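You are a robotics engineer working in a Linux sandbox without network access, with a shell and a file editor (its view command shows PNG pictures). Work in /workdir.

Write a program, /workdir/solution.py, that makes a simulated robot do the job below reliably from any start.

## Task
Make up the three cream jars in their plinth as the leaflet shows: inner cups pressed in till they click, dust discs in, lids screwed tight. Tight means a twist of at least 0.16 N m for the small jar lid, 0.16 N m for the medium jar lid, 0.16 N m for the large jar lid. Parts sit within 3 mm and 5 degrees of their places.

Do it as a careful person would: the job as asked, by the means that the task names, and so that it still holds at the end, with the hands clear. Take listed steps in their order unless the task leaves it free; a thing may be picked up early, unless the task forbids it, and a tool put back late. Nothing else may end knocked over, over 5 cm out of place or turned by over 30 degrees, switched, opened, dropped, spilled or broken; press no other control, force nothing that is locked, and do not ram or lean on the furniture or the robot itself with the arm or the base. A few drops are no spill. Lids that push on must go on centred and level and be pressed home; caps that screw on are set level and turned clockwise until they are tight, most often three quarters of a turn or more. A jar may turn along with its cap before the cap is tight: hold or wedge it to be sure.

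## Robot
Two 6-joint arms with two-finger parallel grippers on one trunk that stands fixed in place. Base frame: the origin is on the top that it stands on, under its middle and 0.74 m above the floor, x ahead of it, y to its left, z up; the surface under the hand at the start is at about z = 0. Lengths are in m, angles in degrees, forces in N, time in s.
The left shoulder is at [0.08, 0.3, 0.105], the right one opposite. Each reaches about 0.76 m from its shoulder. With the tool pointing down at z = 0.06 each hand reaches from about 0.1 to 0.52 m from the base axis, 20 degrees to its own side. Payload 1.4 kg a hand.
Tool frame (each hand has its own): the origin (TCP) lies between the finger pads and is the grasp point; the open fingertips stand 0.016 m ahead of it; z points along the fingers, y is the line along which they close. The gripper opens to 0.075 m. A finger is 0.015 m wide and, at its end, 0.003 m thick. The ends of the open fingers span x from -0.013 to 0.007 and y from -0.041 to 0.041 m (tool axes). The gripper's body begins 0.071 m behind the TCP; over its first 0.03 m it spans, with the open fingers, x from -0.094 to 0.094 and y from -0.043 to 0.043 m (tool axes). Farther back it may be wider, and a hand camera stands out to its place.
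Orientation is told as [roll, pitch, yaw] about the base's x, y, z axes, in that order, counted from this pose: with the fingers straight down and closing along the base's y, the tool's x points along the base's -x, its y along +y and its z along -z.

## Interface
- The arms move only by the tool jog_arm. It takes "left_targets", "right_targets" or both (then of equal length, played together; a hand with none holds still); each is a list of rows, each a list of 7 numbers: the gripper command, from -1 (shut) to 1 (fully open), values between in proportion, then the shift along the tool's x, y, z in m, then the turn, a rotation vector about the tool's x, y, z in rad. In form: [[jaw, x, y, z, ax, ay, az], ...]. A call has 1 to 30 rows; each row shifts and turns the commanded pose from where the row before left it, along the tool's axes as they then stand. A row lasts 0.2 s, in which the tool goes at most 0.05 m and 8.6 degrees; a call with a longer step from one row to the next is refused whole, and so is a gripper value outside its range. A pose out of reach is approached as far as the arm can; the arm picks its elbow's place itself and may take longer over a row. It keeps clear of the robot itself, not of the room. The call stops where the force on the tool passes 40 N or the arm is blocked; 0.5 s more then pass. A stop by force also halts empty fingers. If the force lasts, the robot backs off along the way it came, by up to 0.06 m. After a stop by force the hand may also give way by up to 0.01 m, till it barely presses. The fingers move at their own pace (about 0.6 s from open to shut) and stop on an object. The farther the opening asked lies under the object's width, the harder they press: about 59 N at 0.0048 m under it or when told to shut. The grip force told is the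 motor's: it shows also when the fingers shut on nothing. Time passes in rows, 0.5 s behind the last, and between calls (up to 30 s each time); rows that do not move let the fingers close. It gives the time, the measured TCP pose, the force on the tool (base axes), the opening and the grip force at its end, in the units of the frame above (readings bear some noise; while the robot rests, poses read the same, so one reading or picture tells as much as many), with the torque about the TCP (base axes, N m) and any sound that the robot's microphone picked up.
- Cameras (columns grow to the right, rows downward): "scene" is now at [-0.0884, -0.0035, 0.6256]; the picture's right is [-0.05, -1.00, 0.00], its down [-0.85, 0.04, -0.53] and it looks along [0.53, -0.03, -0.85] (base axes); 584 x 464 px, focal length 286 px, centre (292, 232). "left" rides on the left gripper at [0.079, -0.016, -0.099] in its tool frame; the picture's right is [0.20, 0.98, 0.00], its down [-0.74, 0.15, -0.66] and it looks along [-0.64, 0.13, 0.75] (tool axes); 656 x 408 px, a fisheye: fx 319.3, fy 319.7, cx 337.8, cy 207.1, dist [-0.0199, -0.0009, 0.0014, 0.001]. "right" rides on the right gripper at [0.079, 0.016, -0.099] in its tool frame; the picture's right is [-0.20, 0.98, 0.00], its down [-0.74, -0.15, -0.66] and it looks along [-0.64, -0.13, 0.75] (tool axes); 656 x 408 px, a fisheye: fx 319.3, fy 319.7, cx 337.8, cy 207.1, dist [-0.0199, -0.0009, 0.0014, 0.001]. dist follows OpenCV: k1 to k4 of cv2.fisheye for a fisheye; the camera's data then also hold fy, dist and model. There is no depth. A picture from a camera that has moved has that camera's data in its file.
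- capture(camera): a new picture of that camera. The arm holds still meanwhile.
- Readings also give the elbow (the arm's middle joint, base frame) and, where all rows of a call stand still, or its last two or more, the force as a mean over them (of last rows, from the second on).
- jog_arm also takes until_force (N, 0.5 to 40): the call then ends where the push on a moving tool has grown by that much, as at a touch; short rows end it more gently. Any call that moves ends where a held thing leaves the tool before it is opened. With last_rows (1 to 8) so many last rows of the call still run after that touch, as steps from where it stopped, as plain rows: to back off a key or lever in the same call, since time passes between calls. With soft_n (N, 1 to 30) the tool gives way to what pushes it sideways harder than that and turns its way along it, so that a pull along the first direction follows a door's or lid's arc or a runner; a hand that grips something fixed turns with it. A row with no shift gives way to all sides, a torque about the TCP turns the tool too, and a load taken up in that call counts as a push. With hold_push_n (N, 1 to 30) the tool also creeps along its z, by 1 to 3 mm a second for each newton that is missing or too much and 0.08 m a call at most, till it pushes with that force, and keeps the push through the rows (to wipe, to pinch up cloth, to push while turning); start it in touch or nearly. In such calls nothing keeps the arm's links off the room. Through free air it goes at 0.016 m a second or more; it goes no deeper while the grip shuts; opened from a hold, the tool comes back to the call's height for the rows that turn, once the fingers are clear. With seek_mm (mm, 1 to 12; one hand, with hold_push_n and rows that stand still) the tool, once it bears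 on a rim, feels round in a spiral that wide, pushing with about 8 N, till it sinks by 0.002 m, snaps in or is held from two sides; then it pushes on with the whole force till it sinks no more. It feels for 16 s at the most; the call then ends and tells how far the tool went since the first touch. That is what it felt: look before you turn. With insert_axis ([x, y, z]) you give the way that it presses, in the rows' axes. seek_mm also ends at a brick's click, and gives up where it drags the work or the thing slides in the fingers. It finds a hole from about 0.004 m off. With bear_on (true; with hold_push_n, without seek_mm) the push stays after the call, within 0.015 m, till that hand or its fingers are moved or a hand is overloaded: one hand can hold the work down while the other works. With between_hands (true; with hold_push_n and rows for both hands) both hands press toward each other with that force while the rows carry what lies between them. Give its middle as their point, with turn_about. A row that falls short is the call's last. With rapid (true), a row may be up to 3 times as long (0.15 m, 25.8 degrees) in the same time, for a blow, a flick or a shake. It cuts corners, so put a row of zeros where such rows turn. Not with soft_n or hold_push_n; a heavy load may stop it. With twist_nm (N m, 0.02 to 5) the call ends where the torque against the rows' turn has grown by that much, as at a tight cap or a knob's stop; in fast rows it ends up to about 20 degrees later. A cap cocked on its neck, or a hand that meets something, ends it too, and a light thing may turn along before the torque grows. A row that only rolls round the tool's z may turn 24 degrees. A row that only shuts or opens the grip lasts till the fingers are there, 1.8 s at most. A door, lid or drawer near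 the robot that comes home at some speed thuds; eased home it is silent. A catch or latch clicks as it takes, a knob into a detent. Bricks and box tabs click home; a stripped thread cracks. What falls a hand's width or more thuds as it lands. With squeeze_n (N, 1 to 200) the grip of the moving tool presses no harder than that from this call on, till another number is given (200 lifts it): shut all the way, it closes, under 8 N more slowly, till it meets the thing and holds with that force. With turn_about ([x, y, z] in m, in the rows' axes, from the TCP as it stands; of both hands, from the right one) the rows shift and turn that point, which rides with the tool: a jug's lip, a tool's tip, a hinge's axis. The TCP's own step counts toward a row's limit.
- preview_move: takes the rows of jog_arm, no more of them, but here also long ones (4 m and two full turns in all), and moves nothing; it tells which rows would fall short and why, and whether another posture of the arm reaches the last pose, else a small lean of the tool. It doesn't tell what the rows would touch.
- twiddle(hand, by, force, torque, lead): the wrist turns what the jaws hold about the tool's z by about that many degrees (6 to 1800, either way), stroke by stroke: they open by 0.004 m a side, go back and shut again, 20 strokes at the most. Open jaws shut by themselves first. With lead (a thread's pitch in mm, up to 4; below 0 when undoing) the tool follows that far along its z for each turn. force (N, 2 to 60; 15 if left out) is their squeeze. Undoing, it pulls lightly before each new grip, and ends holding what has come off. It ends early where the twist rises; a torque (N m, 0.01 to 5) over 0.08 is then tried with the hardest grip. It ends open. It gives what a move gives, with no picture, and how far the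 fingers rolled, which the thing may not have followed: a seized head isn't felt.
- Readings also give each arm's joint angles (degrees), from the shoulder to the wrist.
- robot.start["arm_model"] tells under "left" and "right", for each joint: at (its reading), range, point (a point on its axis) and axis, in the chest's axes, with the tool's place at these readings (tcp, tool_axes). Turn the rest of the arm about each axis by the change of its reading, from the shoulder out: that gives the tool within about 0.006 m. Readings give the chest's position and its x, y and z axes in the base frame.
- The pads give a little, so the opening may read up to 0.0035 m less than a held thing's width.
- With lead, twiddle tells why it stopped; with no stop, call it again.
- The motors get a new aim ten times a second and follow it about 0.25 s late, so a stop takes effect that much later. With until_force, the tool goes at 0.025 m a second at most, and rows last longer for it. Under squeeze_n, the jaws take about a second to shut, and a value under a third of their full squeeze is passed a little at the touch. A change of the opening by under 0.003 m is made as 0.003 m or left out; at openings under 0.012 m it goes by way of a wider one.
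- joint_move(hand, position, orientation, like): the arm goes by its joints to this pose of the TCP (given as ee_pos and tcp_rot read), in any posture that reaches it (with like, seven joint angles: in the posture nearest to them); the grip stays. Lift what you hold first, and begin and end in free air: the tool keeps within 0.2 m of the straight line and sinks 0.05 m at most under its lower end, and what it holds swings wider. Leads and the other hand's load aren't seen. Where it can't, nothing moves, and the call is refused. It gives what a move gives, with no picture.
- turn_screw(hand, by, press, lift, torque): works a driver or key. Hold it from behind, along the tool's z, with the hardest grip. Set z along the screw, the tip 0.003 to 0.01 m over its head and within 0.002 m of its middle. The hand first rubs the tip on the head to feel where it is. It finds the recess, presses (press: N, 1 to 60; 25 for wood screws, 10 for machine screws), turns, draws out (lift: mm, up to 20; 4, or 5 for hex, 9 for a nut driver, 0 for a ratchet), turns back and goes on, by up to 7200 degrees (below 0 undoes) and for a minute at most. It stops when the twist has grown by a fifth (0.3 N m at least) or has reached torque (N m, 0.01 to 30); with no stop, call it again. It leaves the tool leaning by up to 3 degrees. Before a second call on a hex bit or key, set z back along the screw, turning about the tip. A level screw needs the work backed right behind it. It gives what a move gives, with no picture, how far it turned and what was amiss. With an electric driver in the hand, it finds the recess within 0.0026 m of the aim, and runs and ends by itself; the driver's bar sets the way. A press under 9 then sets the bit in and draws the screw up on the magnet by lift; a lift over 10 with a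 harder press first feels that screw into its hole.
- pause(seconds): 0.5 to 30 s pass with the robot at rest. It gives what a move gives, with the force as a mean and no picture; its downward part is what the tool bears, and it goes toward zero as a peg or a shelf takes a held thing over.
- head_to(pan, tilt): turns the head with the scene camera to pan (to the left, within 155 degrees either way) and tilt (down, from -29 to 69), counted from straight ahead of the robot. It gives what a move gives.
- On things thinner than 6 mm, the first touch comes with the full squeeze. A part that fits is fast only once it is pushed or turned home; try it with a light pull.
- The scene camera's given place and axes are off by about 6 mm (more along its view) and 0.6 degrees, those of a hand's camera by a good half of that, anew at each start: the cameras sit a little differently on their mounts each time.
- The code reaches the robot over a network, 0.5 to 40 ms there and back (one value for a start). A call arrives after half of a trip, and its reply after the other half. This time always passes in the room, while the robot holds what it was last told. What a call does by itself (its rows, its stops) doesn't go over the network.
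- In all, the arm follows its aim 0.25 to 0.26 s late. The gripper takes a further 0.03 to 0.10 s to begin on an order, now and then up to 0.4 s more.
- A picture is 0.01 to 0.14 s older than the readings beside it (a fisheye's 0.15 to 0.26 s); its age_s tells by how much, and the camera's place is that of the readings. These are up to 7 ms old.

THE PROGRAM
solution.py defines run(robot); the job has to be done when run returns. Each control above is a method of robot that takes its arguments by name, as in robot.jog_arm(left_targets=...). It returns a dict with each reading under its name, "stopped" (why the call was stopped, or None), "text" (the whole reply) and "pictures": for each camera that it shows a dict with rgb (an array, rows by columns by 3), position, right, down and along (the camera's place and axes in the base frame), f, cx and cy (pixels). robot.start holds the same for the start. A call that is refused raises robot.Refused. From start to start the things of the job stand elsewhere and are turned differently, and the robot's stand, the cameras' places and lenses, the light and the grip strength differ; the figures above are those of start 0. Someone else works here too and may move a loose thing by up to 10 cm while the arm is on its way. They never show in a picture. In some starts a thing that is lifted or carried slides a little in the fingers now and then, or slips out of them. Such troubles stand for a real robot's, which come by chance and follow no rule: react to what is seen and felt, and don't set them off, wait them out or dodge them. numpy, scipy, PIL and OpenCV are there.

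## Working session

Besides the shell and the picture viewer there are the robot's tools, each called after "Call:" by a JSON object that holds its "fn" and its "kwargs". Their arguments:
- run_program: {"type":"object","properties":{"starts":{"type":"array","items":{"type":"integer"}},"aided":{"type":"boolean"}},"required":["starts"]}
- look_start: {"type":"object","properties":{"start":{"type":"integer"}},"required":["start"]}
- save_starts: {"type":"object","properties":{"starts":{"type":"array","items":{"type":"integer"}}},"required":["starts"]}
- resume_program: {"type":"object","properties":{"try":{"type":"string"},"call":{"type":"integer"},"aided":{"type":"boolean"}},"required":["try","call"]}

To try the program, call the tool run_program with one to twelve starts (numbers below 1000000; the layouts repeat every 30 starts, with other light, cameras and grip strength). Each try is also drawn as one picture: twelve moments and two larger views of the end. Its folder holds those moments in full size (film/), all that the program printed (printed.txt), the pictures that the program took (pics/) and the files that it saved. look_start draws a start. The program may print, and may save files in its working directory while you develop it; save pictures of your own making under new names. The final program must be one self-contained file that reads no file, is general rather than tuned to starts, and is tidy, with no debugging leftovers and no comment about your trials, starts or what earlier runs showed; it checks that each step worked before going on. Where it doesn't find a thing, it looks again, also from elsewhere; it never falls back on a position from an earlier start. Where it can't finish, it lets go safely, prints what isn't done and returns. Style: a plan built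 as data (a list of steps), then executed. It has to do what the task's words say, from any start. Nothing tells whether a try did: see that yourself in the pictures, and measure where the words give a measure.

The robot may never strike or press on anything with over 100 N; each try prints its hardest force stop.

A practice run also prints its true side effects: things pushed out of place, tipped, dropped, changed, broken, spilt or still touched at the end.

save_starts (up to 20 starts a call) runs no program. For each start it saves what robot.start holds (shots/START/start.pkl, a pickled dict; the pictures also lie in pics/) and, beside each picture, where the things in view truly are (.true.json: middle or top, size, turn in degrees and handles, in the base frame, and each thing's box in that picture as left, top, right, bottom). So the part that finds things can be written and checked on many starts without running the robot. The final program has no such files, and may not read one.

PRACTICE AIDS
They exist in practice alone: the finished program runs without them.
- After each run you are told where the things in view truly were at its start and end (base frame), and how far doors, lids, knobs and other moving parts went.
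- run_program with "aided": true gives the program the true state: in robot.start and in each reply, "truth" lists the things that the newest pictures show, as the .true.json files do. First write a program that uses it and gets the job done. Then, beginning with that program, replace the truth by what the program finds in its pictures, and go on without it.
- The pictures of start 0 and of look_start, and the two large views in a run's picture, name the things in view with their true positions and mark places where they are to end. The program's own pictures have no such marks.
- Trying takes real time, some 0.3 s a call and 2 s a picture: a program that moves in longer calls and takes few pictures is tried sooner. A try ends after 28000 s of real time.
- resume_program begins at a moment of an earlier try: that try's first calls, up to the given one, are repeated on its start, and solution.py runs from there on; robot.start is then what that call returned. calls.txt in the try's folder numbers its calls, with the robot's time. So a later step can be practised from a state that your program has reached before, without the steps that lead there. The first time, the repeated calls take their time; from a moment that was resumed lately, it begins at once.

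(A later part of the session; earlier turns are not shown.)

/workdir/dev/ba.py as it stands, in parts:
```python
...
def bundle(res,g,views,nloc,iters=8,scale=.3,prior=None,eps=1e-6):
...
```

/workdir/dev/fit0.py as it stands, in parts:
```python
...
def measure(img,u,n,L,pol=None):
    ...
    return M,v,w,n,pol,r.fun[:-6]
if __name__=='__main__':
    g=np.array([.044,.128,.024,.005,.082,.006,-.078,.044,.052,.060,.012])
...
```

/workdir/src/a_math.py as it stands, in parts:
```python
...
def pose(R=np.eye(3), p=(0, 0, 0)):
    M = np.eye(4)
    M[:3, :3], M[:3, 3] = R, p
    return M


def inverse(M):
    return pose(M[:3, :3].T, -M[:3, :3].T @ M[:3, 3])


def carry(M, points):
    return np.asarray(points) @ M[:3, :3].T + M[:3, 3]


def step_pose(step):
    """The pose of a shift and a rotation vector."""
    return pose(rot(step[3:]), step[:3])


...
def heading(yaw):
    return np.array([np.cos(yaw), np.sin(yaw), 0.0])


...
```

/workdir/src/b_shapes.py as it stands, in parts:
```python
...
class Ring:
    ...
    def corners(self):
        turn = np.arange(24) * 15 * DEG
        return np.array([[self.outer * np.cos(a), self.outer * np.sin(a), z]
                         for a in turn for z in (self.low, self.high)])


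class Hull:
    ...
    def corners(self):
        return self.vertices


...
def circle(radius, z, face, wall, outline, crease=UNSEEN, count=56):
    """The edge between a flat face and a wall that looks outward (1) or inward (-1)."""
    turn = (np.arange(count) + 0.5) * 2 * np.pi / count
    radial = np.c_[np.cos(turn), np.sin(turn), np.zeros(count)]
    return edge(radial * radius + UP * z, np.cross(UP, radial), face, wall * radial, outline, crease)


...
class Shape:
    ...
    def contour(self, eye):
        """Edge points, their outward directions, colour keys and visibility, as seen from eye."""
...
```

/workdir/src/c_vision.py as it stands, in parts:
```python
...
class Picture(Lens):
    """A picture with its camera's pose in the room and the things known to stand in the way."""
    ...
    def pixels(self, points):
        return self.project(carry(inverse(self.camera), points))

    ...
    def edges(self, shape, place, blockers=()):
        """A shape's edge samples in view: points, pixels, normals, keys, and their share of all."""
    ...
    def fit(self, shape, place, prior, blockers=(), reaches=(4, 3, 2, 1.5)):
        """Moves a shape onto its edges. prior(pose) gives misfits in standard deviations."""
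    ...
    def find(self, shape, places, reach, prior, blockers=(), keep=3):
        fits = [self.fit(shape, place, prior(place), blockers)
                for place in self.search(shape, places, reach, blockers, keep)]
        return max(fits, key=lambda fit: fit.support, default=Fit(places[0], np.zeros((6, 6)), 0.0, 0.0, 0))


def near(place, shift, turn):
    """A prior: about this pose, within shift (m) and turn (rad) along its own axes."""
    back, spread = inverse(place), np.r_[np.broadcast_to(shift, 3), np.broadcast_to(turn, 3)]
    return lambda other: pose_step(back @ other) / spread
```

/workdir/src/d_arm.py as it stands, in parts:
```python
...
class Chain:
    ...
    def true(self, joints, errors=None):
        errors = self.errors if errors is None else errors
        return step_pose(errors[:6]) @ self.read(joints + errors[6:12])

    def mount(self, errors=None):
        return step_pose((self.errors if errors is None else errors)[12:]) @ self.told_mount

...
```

View /workdir/start0/pics/000_scene.png

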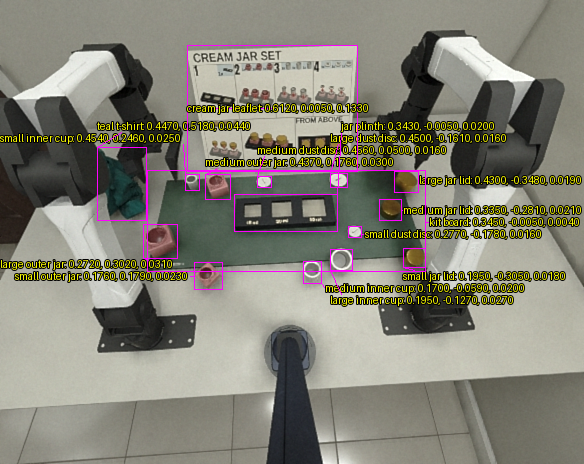

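```bash
cd /workdir; cat dev/c1.py dev/c2.py dev/ba.py dev/kin.py; python -c "
import json
for t in json.load(open('shots/0/pics/000_scene.true.json')): print(t)
" 2>&1 | head -40; ls shots/0/pics
```

```text
import sys,pickle,time;sys.path.insert(0,'/workdir/src')
from d_arm import *
from fit0 import fingers
np.set_printoptions(precision=2,suppress=True,linewidth=200)
out={}
for run in ['005_start0','005_start1','005_start4','005_start8','006_start11','006_start22','006_start23']:
    d=pickle.load(open(f'../runs/{run}/log.pkl','rb'));pl=[t for t in d['start']['truth'] if t['name']=='jar plinth'][0]['centre']
    P=pose(p=[pl[0],pl[1],.032])
    for side in('left','right'):
        ch=Chain(d['start'],side);log=[e for e in d['log'] if e['side']==side];sup=[];t=time.time();err=[]
        for e in log:
            e['q2']=ch.solve(e['pose'],e['q'])
        for e in [e for e in log if e['tag']=='cal'][:26]:
            pic=Picture(e['pic'],ch.true(e['q2'])@ch.mount())
            n=len(ch.views)
            gs=[P@step_pose([0,0,0,0,0,a*DEG]) for a in ((-6,-3,0,3,6) if n<2 else (0,))]
            f=pic.find(PLINTH,gs,.03 if n<2 else .012,lambda M:near(M,.02,.1))
            f=pic.fit(PLINTH,f.pose,near(f.pose,.02,.1),reaches=(3,2,1.5))
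            sup.append(f.support);s=pose_step(inverse(P)@f.pose);err.append(np.linalg.norm(s[:3])*1000)
            if f.support>.55: ch.learn(e['q2'],inverse(pic.camera)@f.pose,f.info,P)
        E=ch.errors
        print(run,side,'%.1fs'%(time.time()-t),'sup',np.round(sup,2)[:8],'pred',np.round(err,1));print('     base',E[:3]*1000,E[3:6]/DEG,'q',E[6:12]/DEG,'m',E[12:15]*1000,E[15:]/DEG)
        out[run,side]=(ch,[e['q2'] for e in log])
pickle.dump(out,open('chains.pkl','wb'))
import sys,pickle,time;sys.path.insert(0,'/workdir/src')
from d_arm import *
np.set_printoptions(precision=2,suppress=True,linewidth=200)
CH=pickle.load(open('chains.pkl','rb'))
data=[]
for (run,side),(ch,qs) in CH.items():
    d=pickle.load(open(f'../runs/{run}/log.pkl','rb'));pl=[t for t in d['start']['truth'] if t['name']=='jar plinth'][0]['centre']
    P=pose(p=[pl[0],pl[1],.032]);qs=np.array(qs);rows=[]
    for q,back,w in ch.views:
        i=np.argmin(np.abs(qs-q).sum(1))
        if i==0: continue
        def f(errors,dq=np.zeros(6),db=np.zeros(6)): return pose_step(back@inverse(step_pose(db)@ch.true(q+dq,errors)@ch.mount(errors))@P)
        r=f(ch.errors);Je=np.stack([f(ch.errors+1e-6*e)-r for e in np.eye(18)],1)/1e-6
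        M,pts,ax=ch.links(q)
        masses=[((pts[1]+pts[2])/2,1.4,2),((pts[2]+pts[3])/2,1.0,3),(pts[3],.35,4),(pts[4],.4,5),(carry(M,[0,0,-.11]),.6,6),(carry(M,[.079,0,-.11]),.12,6)]
        tau=np.array([sum(m*9.81*ax[j]@np.cross(c-pts[j],[0,0,-1]) for c,m,l in masses if l>j) for j in range(6)])
        mom=sum(m*9.81*np.cross(c-pts[0],[0,0,-1]) for c,m,l in masses)
        sg=np.sign(q-qs[i-1])
        Jq=Je[:,6:12];Jb=Je[:,3:6];rad=unit((pts[1]-pts[0])*[1,1,0]);
        Jbase=np.stack([f(ch.errors,db=np.r_[-np.cross(1e-6*e,pts[0]),1e-6*e])-r for e in np.eye(3)],1)/1e-6
        feat=dict(tau=(Jq*tau)[:,1:],sgt=(Jq*np.tanh(tau/.02))[:,3:],lash=Jq*sg,gain=Jq*(q-ch.home),bend=(Jbase@mom)[:,None],
          sin=Jq*np.sin(q),cos=Jq*np.cos(q),
          len=np.stack([f(ch.errors,db=np.r_[1e-6*unit(pts[j+1]-pts[j]),0,0,0])-r for j in (1,2)],1)/1e-6*DEG*.001/DEG,
          axes=np.stack([f(ch.errors,db=np.r_[-np.cross(1e-6*a,pts[j]),1e-6*a])-r for j in (1,2,3) for a in (unit(pts[j+1]-pts[j]),np.cross(ax[j],unit(pts[j+1]-pts[j])))],1)/1e-6)
        rows.append((w,r,Je,feat))
    data.append((ch,rows,run,side))
def solve(shared,own=()):
    ns=sum(data[0][1][0][3][k].shape[1] for k in shared);no=18+sum(data[0][1][0][3][k].shape[1] for k in own)
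    A=[];b=[];raw=[];W=[]
    for i,(ch,rows,_,_) in enumerate(data):
        for w,r,Je,feat in rows:
            a=np.zeros((6,ns+no*len(data)));
            if ns:a[:,:ns]=np.hstack([feat[k] for k in shared])
            a[:,ns+no*i:ns+no*i+no]=np.hstack([Je]+[feat[k] for k in own]);A.append(w@a);b.append(-w@r);raw.append((a,r))
    n=len(A)*6
    for i,(ch,rows,_,_) in enumerate(data):
        a=np.zeros((no,ns+no*len(data)));a[:,ns+no*i:ns+no*i+no]=np.diag(1/np.r_[ERROR_SPREAD*np.r_[[3]*12,[1]*6],[1]*(no-18)]);A.append(a);b.append(np.r_[(ERROR_MEAN-ch.errors)/ERROR_SPREAD/np.r_[[3]*12,[1]*6],[0]*(no-18)])
    A=np.vstack(A);b=np.concatenate(b);x=np.linalg.lstsq(A,b,rcond=None)[0]
    R=np.array([a@x+r for a,r in raw])
    print(shared,own,'chi %.3f'%np.sqrt((((A@x-b)[:n])**2).sum()/(n-A.shape[1])),'med',np.median(np.abs(R),0)*1.48*[1e3,1e3,1e3,57,57,57],x[:ns]/DEG)
    return np.array([np.r_[ch.errors,[0]*(no-18)]+x[ns+no*i:ns+no*i+no] for i,(ch,*_) in enumerate(data)])
solve([])
for k in data[0][1][0][3]: solve([k])
for k in data[0][1][0][3]: solve([],[k])
solve(['tau','bend','lash'])
E_=solve(['tau','bend','lash','sgt'])
S=np.r_[[1e3]*3,[57.3]*9,[1e3]*3,[57.3]*3];print((E_*S).mean(0),'\n',(E_*S).std(0))
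import numpy as np
def bundle(res,g,views,nloc,iters=8,scale=.3,prior=None,eps=1e-6):
    "res(g,x,view)->residuals; Gauss-Newton with Schur complement"
    xs=[np.zeros(nloc) for _ in views];g=np.array(g,float)
    for it in range(iters):
        H=np.zeros((len(g),len(g)));b=np.zeros(len(g));keep=[];allr=[]
        for v,x in zip(views,xs):
            r=res(g,x,v);w=1/(1+(r/scale)**2);allr.append(r)
            A=np.stack([(res(g+eps*e,x,v)-r)/eps for e in np.eye(len(g))],1)
            B=np.stack([(res(g,x+eps*e,v)-r)/eps for e in np.eye(nloc)],1)
            C=np.linalg.inv(B.T@(w[:,None]*B)+1e-6*np.eye(nloc));E=A.T@(w[:,None]*B)
            H+=A.T@(w[:,None]*A)-E@C@E.T;b+=A.T@(w*r)-E@C@(B.T@(w*r));keep.append((C,E,B.T@(w*r)))
        if prior is not None:
            H+=np.diag(prior[1]**-2.);b+=(g-prior[0])/prior[1]**2
        d=-np.linalg.solve(H+1e-9*np.eye(len(g)),b);g+=d
        for x,(C,E,c) in zip(xs,keep): x-=C@(c+E.T@d)
    return g,xs,np.median(np.abs(np.concatenate(allr))),np.sqrt(np.diag(np.linalg.inv(H+1e-9*np.eye(len(g)))))*scale
import numpy as np, pickle
from scipy.spatial.transform import Rotation as Rot
R0=np.diag([-1.,1,-1])
def rot(v): return Rot.from_rotvec(v).as_matrix()
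def rv(R): return Rot.from_matrix(R).as_rotvec()
def Rof(rpy): return Rot.from_euler('xyz',rpy,degrees=True).as_matrix()@R0
def T(R,p):
    M=np.eye(4);M[:3,:3]=R;M[:3,3]=p;return M
J=[0,1,3,4,5,6]
class Kin:
    def __init__(s,start,side):
        m=start['arm_model'][side]; c=np.array(start['chest position'])
        s.q0=np.radians(m['at'])[J]; s.lim=np.radians(m['range'])[J]
        s.pt=np.array(m['point'])[J]+c; s.ax=np.array(m['axis'])[J]; s.ax/=np.linalg.norm(s.ax,axis=1)[:,None]
        u,_,v=np.linalg.svd(np.array(m['tool_axes']).T)
        s.T0=T(u@v,np.array(m['tcp'])+c)
    def fk(s,q,full=False):
        M=np.eye(4);P=[];A=[];Ms=[]
        for p,a,d in zip(s.pt,s.ax,q-s.q0):
            P.append(M[:3,:3]@p+M[:3,3]);A.append(M[:3,:3]@a)
            R=rot(a*d);M=M@T(R,p-R@p);Ms.append(M)
        M=M@s.T0
        return (M,np.array(P),np.array(A),Ms) if full else M
    def ik(s,G,q=None):
        q=s.q0.copy() if q is None else q.copy()
        for i in range(60):
            M,P,A,_=s.fk(q,True)
            e=np.r_[G[:3,3]-M[:3,3],.2*rv(G[:3,:3]@M[:3,:3].T)]
            if np.linalg.norm(e)<1e-5:break
            Jm=np.vstack([np.cross(A,M[:3,3]-P).T,.2*A.T])
            d=np.linalg.solve(Jm.T@Jm+1e-5*np.eye(6),Jm.T@e)
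            q+=d*min(1,.4/np.abs(d).max())
        return q,np.linalg.norm(e)
time_s
things
000_left.json
000_left.png
000_left.true.json
000_right.json
000_right.png
000_right.true.json
000_scene.json
000_scene.png
000_scene.true.json
```

```bash
cd /workdir/dev; python -c "
import json
d=json.load(open('../shots/0/pics/000_scene.true.json'))
for t in d['things']: print(t)
"; cat > m1.py <<'E'
import sys,pickle;sys.path.insert(0,'/workdir/src')
from d_arm import *
CH=pickle.load(open('chains.pkl','rb'))
kind=sys.argv[1]
tiles=[]
for run in ['006_start11','006_start22','006_start23']:
    d=pickle.load(open(f'../runs/{run}/log.pkl','rb'))
    for side in('left','right'):
        ch,qs=CH[run,side]
        for e,q in zip([e for e in d['log'] if e['side']==side],qs):
            if kind in e['tag']:
                t=[t for t in e['truth'] if t['name']==e['tag']]
                if not t: continue
                pic=Picture(e['pic'],ch.true(q)@ch.mount());u=pic.pixels(np.array(t[0]['centre']))
                tiles.append(cv2.resize(cv2.getRectSubPix(e['pic']['rgb'],(160,160),(float(u[0]),float(u[1]))),None,fx=2,fy=2,interpolation=cv2.INTER_CUBIC))
tiles=tiles[::max(1,len(tiles)//15)][:15];tiles+=[tiles[0]*0]*(15-len(tiles))
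cv2.imwrite('/tmp/m.png',np.vstack([np.hstack(tiles[i:i+5]) for i in (0,5,10)])[...,::-1])
E
python m1.py 'outer jar'
```

```text
{'name': 'small outer jar', 'centre': [0.176, 0.179, 0.023], 'size': [0.042, 0.042, 0.038], 'yaw': 132.0, 'tilt': 9, 'foot_top_z': [0.0, 0.046], 'box': [194, 262, 222, 289]}
{'name': 'small dust disc', 'centre': [0.277, -0.178, 0.016], 'size': [0.032, 0.032, 0.016], 'yaw': -53.0, 'tilt': 0, 'foot_top_z': [0.008, 0.024], 'box': [348, 226, 361, 237]}
{'name': 'medium outer jar', 'centre': [0.437, 0.176, 0.03], 'size': [0.05, 0.05, 0.043], 'yaw': -159.0, 'tilt': 0, 'foot_top_z': [0.008, 0.051], 'box': [205, 174, 230, 199]}
{'name': 'medium dust disc', 'centre': [0.456, 0.05, 0.016], 'size': [0.04, 0.04, 0.016], 'yaw': -158.0, 'tilt': 0, 'foot_top_z': [0.008, 0.024], 'box': [257, 176, 271, 187]}
{'name': 'large outer jar', 'centre': [0.272, 0.302, 0.031], 'size': [0.058, 0.058, 0.046], 'yaw': -157.0, 'tilt': 0, 'foot_top_z': [0.008, 0.054], 'box': [143, 224, 177, 258]}
{'name': 'large dust disc', 'centre': [0.45, -0.161, 0.016], 'size': [0.048, 0.048, 0.016], 'yaw': -65.0, 'tilt': 0, 'foot_top_z': [0.008, 0.024], 'box': [330, 173, 347, 187]}
{'name': 'small inner cup', 'centre': [0.454, 0.246, 0.025], 'size': [0.032, 0.032, 0.034], 'yaw': 109.0, 'tilt': 0, 'foot_top_z': [0.008, 0.043], 'box': [185, 174, 199, 190]}
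{'name': 'small jar lid', 'centre': [0.195, -0.305, 0.018], 'size': [0.042, 0.042, 0.025], 'yaw': -171.0, 'tilt': 17, 'foot_top_z': [-0.001, 0.037], 'box': [403, 248, 425, 267]}
{'name': 'medium inner cup', 'centre': [0.17, -0.059, 0.02], 'size': [0.04, 0.04, 0.04], 'yaw': -12.0, 'tilt': 0, 'foot_top_z': [0.0, 0.04], 'box': [303, 261, 321, 283]}
{'name': 'medium jar lid', 'centre': [0.335, -0.281, 0.021], 'size': [0.05, 0.05, 0.025], 'yaw': -90.0, 'tilt': 0, 'foot_top_z': [0.008, 0.033], 'box': [379, 199, 401, 220]}
{'name': 'large inner cup', 'centre': [0.195, -0.127, 0.027], 'size': [0.048, 0.048, 0.042], 'yaw': 0.0, 'tilt': 21, 'foot_top_z': [-0.002, 0.055], 'box': [330, 249, 352, 270]}
{'name': 'large jar lid', 'centre': [0.43, -0.348, 0.019], 'size': [0.058, 0.058, 0.025], 'yaw': 0.0, 'tilt': 14, 'foot_top_z': [0.0, 0.038], 'box': [394, 171, 418, 192]}
{'name': 'teal t-shirt', 'centre': [0.447, 0.518, 0.044], 'corners': [[0.357, 0.589, 0.003], [0.382, 0.37, 0.007], [0.532, 0.417, 0.002], [0.51, 0.593, 0.061]], 'top_z': 0.144, 'own_corners': [[0.353, 0.509, 0.004], [0.457, 0.537, 0.002], [0.366, 0.389, 0.012], [0.378, 0.577, 0.001]], 'lies_open': 0.12, 'neck': [0.557, 0.485, 0.004], 'box': [97, 147, 146, 220]}
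{'name': 'jar plinth', 'centre': [0.343, -0.005, 0.02], 'size': [0.256, 0.088, 0.024], 'yaw': -90.0, 'tilt': 0, 'foot_top_z': [0.008, 0.032], 'box': [234, 194, 337, 231]}
{'name': 'kit board', 'centre': [0.345, -0.005, 0.004], 'size': [0.67, 0.28, 0.008], 'yaw': -90.0, 'tilt': 0, 'foot_top_z': [0.0, 0.008], 'box': [147, 170, 425, 271]}
{'name': 'cream jar leaflet', 'centre': [0.612, 0.005, 0.133], 'size': [0.42, 0.193, 0.265], 'yaw': -90.0, 'tilt': 0, 'foot_top_z': [0.0, 0.265], 'box': [187, 45, 357, 171]}
```

View /tmp/m.png

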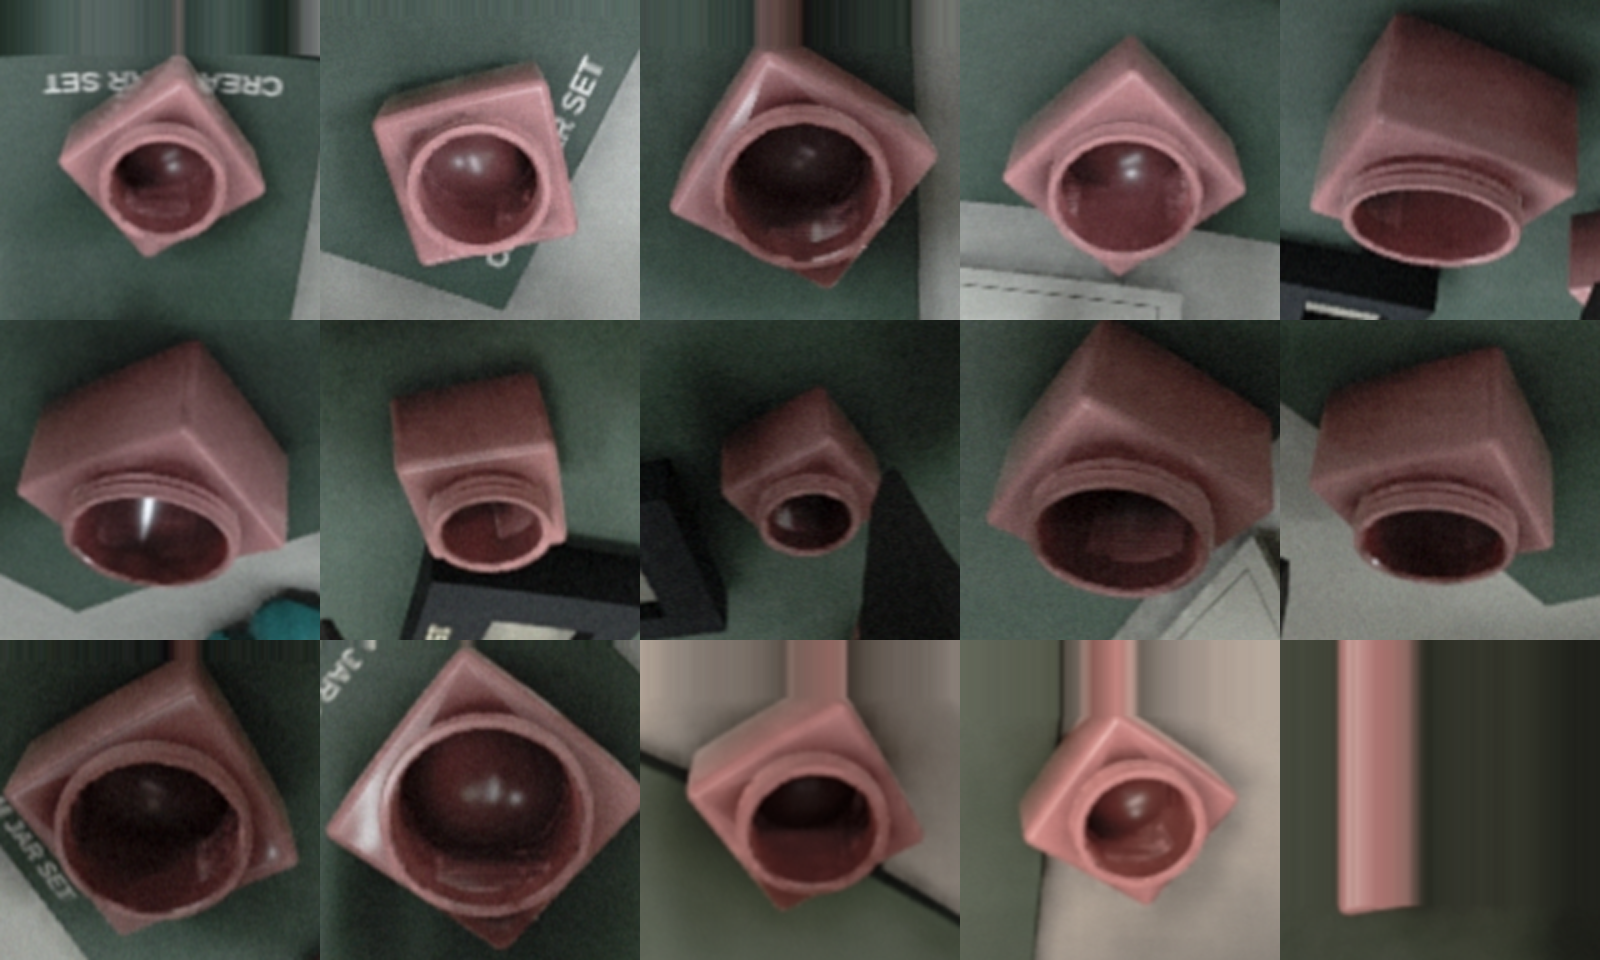

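```bash
cd /workdir/dev; cat > dims.py <<'E'
import sys,pickle;sys.path.insert(0,'/workdir/src')
from d_arm import *
from ba import bundle
from fit0 import fingers
np.set_printoptions(precision=2,suppress=True,linewidth=200)
CH=pickle.load(open('chains.pkl','rb'))
def views(name):
    out=[]
    for run in ['006_start11','006_start22','006_start23']:
        d=pickle.load(open(f'../runs/{run}/log.pkl','rb'))
        for side in('left','right'):
            ch,qs=CH[run,side]
            for e,q in zip([e for e in d['log'] if e['side']==side],qs):
                t=[t for t in e['truth'] if t['name']==name]
                if not t or e['tag']=='jaw': continue
                t=t[0];pic=Picture(e['pic'],ch.true(q)@ch.mount());c=np.array(t['centre']);u=pic.pixels(c)
                if np.linalg.norm(c-pic.camera[:3,3])>.26 or not(60<u[0]<600 and 35<u[1]<150) or t['tilt']>40: continue
                out.append((pic,t))
    return out
def draw(pic,shape,place,k=3,size=130):
    u=pic.pixels(carry(place,shape.corners.mean(0)));u=np.round(u)
    im=cv2.resize(cv2.getRectSubPix(np.uint8(pic.rgb),(size+1,size+1),(float(u[0]),float(u[1]))),None,fx=k,fy=k,interpolation=cv2.INTER_CUBIC)
    _,px,n,keys,_=pic.edges(shape,place)
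    for p in px:
        v=(p-u+size/2+.5)*k-.5;cv2.circle(im,tuple(np.int32(np.round(v*8))),6,(0,255,255),-1,cv2.LINE_AA,3)
    return im[:size*k,:size*k]
def sheet(tiles,path,cols=4,rows=3):
    tiles=tiles[::max(1,len(tiles)//(cols*rows))][:cols*rows];tiles+=[tiles[0]*0]*(cols*rows-len(tiles))
    cv2.imwrite(path,np.vstack([np.hstack(tiles[i*cols:i*cols+cols]) for i in range(rows)])[...,::-1])
def run(name,make,g,sd,minsup=.5):
    g=np.array(g)/1000;g0=g.copy();sd=np.array(sd)/1000;V=[];shape=make(*g)
    for pic,t in views(name):
        h=t['size'][2];base=pose(rot([0,0,t['yaw']*DEG]),t['centre']);gs=[]
        for a in (np.arange(0,360,30) if t['tilt']>2 else [0]):
            gs.append(pose(rot(heading(a*DEG)*t['tilt']*DEG)@base[:3,:3],t['centre'])@pose(p=[0,0,-h/2]))
        if 'disc' in name: gs=[G@step_pose([0,0,0,0,0,a*DEG]) for G in gs for a in (0,90)]
        f=pic.find(shape,gs,.006,lambda M:near(M,.002,.05))
        if f.support>minsup-.15: V.append([pic,f.pose,f.pose,t])
    for it in range(5):
        shape=make(*g);data=[];sup=[]
        for v in V:
            pic=v[0];f=pic.fit(shape,v[1],near(v[2],.002,.05),reaches=(3,2,1.5) if it<2 else (2,1.5));v[1]=f.pose;sup.append(f.support)
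            if f.support<minsup: continue
            eye=carry(inverse(f.pose),pic.camera[:3,3]);pts,px,n,keys,_=pic.edges(shape,f.pose)
            allp=shape.contour(eye)[0];idx=[np.argmin(np.abs(allp-p).sum(1)) for p in pts]
            off,clear=pic.measure(px,n,keys,3 if it<2 else 1.5)
            D=np.stack([(make(*(g+1e-6*e)).contour(eye)[0]-allp)[idx]/1e-6 for e in np.eye(len(g))],-1)
            data.append((pic,f.pose,pts,D,px+off[:,None]*n,n,clear,v[2],g.copy()))
        def res(g,x,v):
            pic,P,pts,D,tg,n,clear,P0,g1=v;P=P@step_pose(x)
            return np.r_[dot(pic.pixels(carry(P,pts+D@(g-g1)))-tg,n)*clear,.3*near(P0,.002,.05)(P)]
        g,xs,med,s=bundle(res,g,data,6,iters=3,scale=.5,prior=(g0,sd/.3))
    print(name,len(V),len(data),'sup %.2f'%np.median(sup),'med %.2f'%med,g*1000,s*1000)
    return [draw(v[0],make(*g),v[1]) for v in V]
if __name__=='__main__':
    k=sys.argv[1];T=[]
    for s,w,hj,hc in(('small',21,38,34.5),('medium',25,43,40),('large',29,46,42.5)):
        if k=='jar': T+=run(s+' outer jar',jar_shape,[w,hj-9,hj,w-3,w-5.5,1.5],[.05,3,.3,2,2,1])
        if k=='cup': T+=run(s+' inner cup',cup_shape,[w-5,hc,w-7,w-9,1.5],[.1,.3,2,2,.5])
        if k=='disc': T+=run(s+' dust disc',disc_shape,[w-5,6,1.5,w-9,10,1.5,16],[.1,2,.1,.1,2,1,.3],.4)
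        if k=='lid': T+=run(s+' jar lid',lid_shape,[w,25,w-3],[.5,.5,.1],.4)
    sheet(T,f'/tmp/{k}.png')
E
time python dims.py jar; python dims.py cup; python dims.py disc; python dims.py lid
```

```text
small outer jar 20 20 sup 0.80 med 0.20 [21.19 29.59 37.82 17.3  13.84  2.38] [0.06 0.16 0.14 0.06 0.04 0.18]
medium outer jar 9 9 sup 0.76 med 0.22 [25.04 33.91 42.8  21.4  18.07  0.81] [0.08 0.21 0.18 0.1  0.08 0.42]
large outer jar 28 27 sup 0.76 med 0.21 [29.09 37.16 45.96 25.35 22.01  1.24] [0.07 0.16 0.12 0.07 0.06 0.23]
small inner cup 24 24 sup 0.88 med 0.19 [16.61 32.31 14.14 12.04  1.5 ] [0.05 0.12 0.05 0.04 0.83]
medium inner cup 25 25 sup 0.88 med 0.17 [20.56 37.34 18.15 16.16  1.5 ] [0.06 0.13 0.06 0.05 0.83]
large inner cup 25 25 sup 0.83 med 0.21 [24.67 40.26 22.18 20.25  1.5 ] [0.07 0.13 0.07 0.06 0.83]
small dust disc 22 22 sup 0.92 med 0.10 [16.01  7.55  1.5  12.    8.55  1.25 15.72] [0.06 0.47 0.17 0.17 0.06 0.02 0.45]
medium dust disc 20 20 sup 0.91 med 0.10 [20.01  7.65  1.5  16.    8.53  1.25 15.63] [0.08 0.46 0.17 0.17 0.05 0.02 0.44]
large dust disc 20 20 sup 0.94 med 0.08 [23.97  7.61  1.5  20.    8.56  1.25 15.66] [0.09 0.46 0.17 0.17 0.05 0.02 0.45]
small jar lid 19 19 sup 0.79 med 0.16 [21.04 24.64 18.  ] [0.08 0.12 0.17]
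medium jar lid 20 20 sup 0.75 med 0.14 [25.04 24.6  22.  ] [0.09 0.11 0.17]
large jar lid 13 13 sup 0.84 med 0.19 [29.18 24.38 26.  ] [0.13 0.13 0.17]
real	0m13.429s
user	0m11.842s
sys	0m1.205s
```

View /tmp/cup.png

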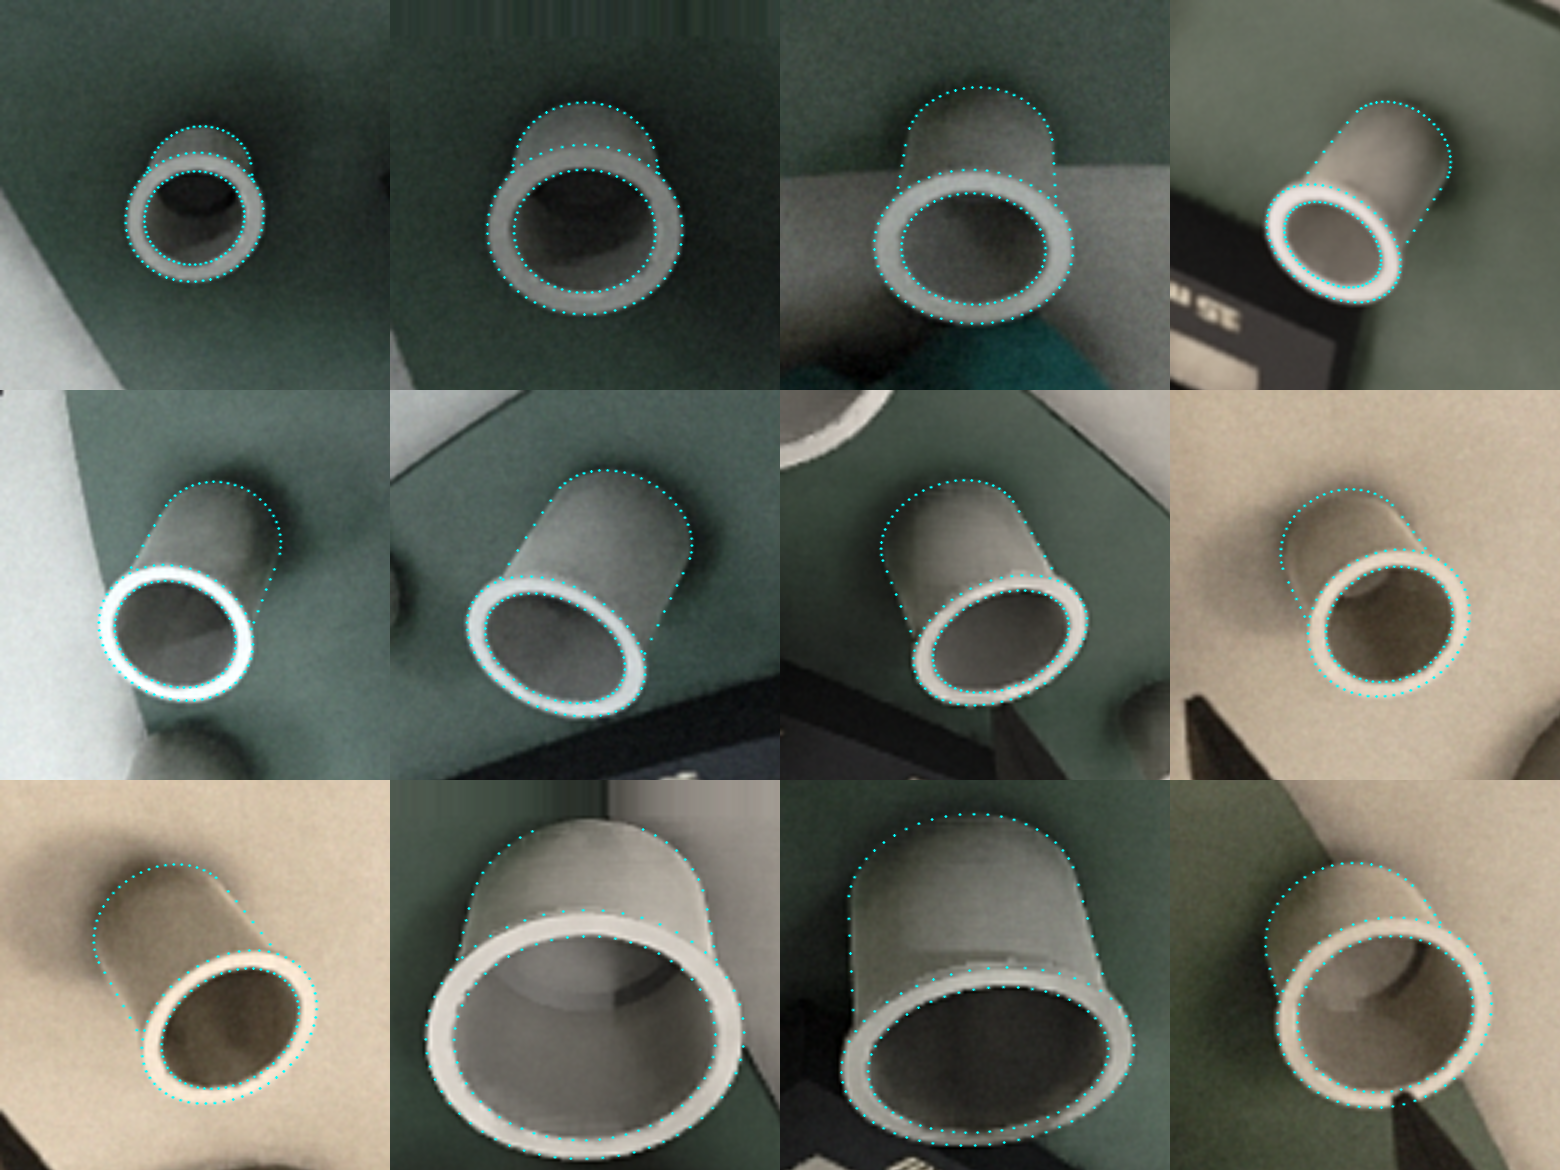

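View /tmp/disc.png

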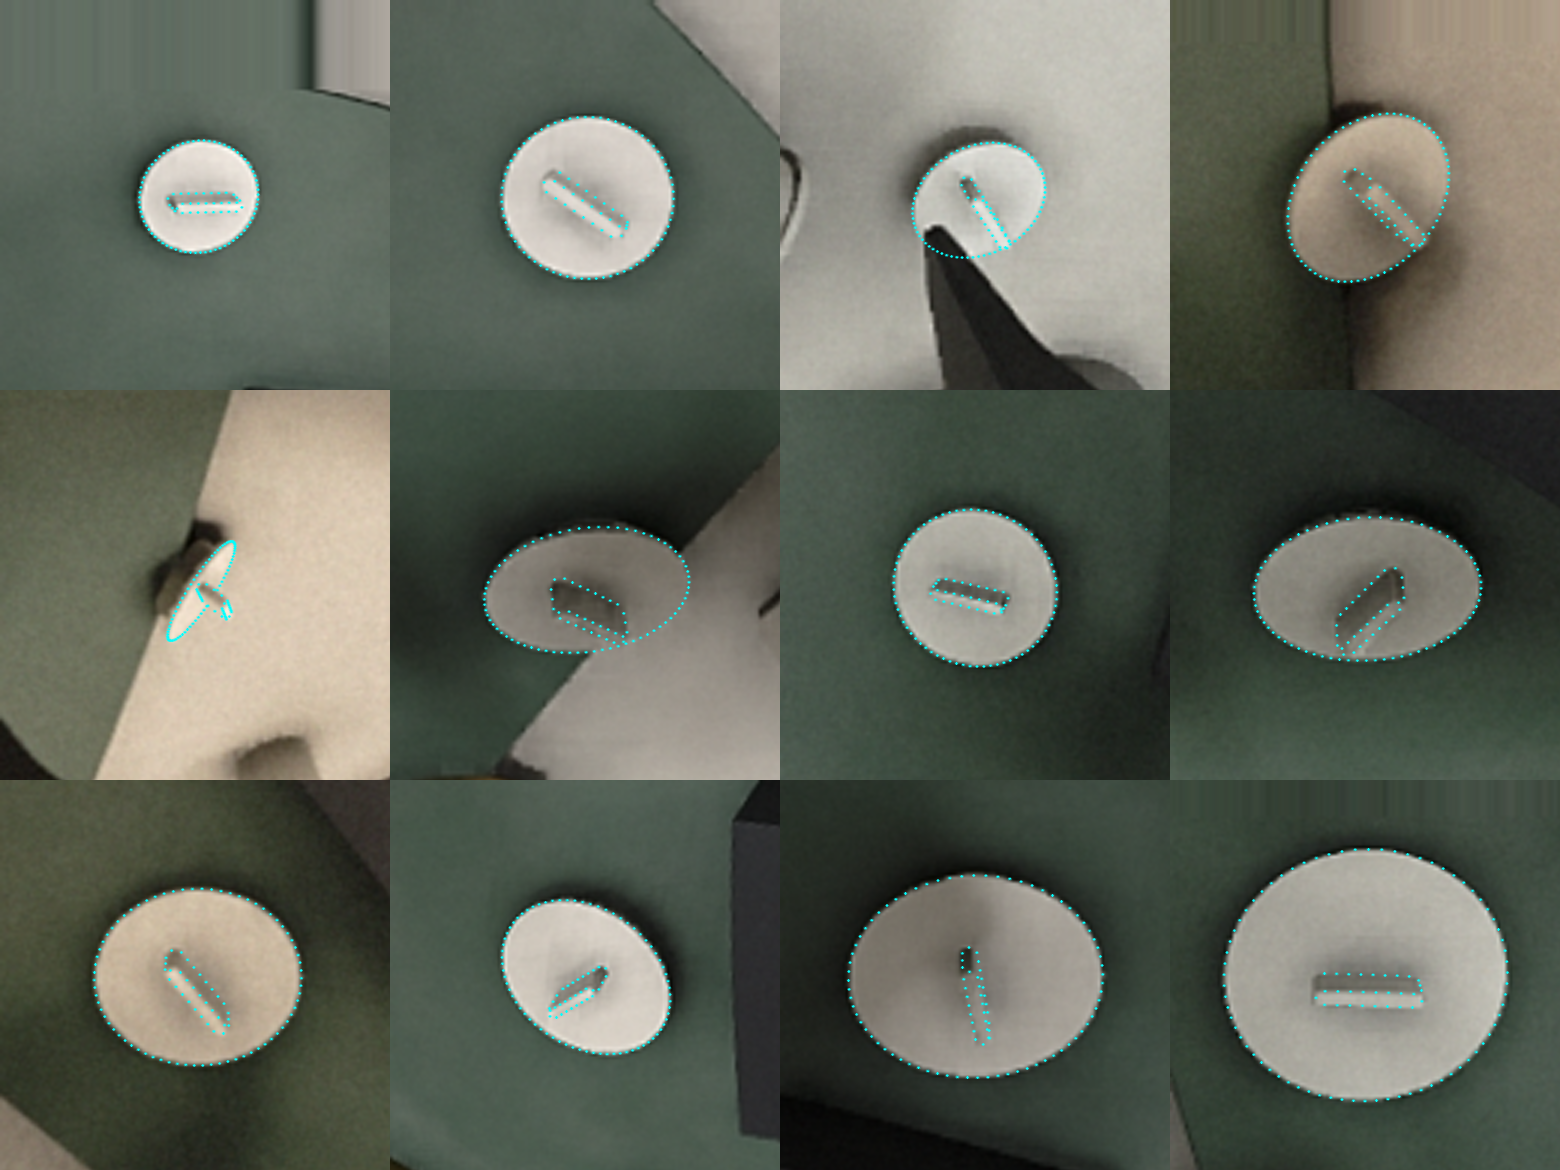

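```bash
cd /workdir/dev; python - <<'E'
import cv2,pickle,numpy as np
a=cv2.imread('/tmp/lid.png');b=cv2.imread('/tmp/jar.png')
cv2.imwrite('/tmp/m.png',np.vstack([a[:780],b[390:780]]))
d=pickle.load(open('../runs/006_start11/log.pkl','rb'))
T=[e['pic']['rgb'] for e in d['log'] if e['tag']=='jaw' and e['side']=='left'][:6]
T=[np.uint8(255*(t/255.)**.6) for t in T]
cv2.imwrite('/tmp/f.png',np.vstack([np.hstack(T[i:i+2]) for i in (0,2,4)])[...,::-1])
E
```

```text
(no output)
```

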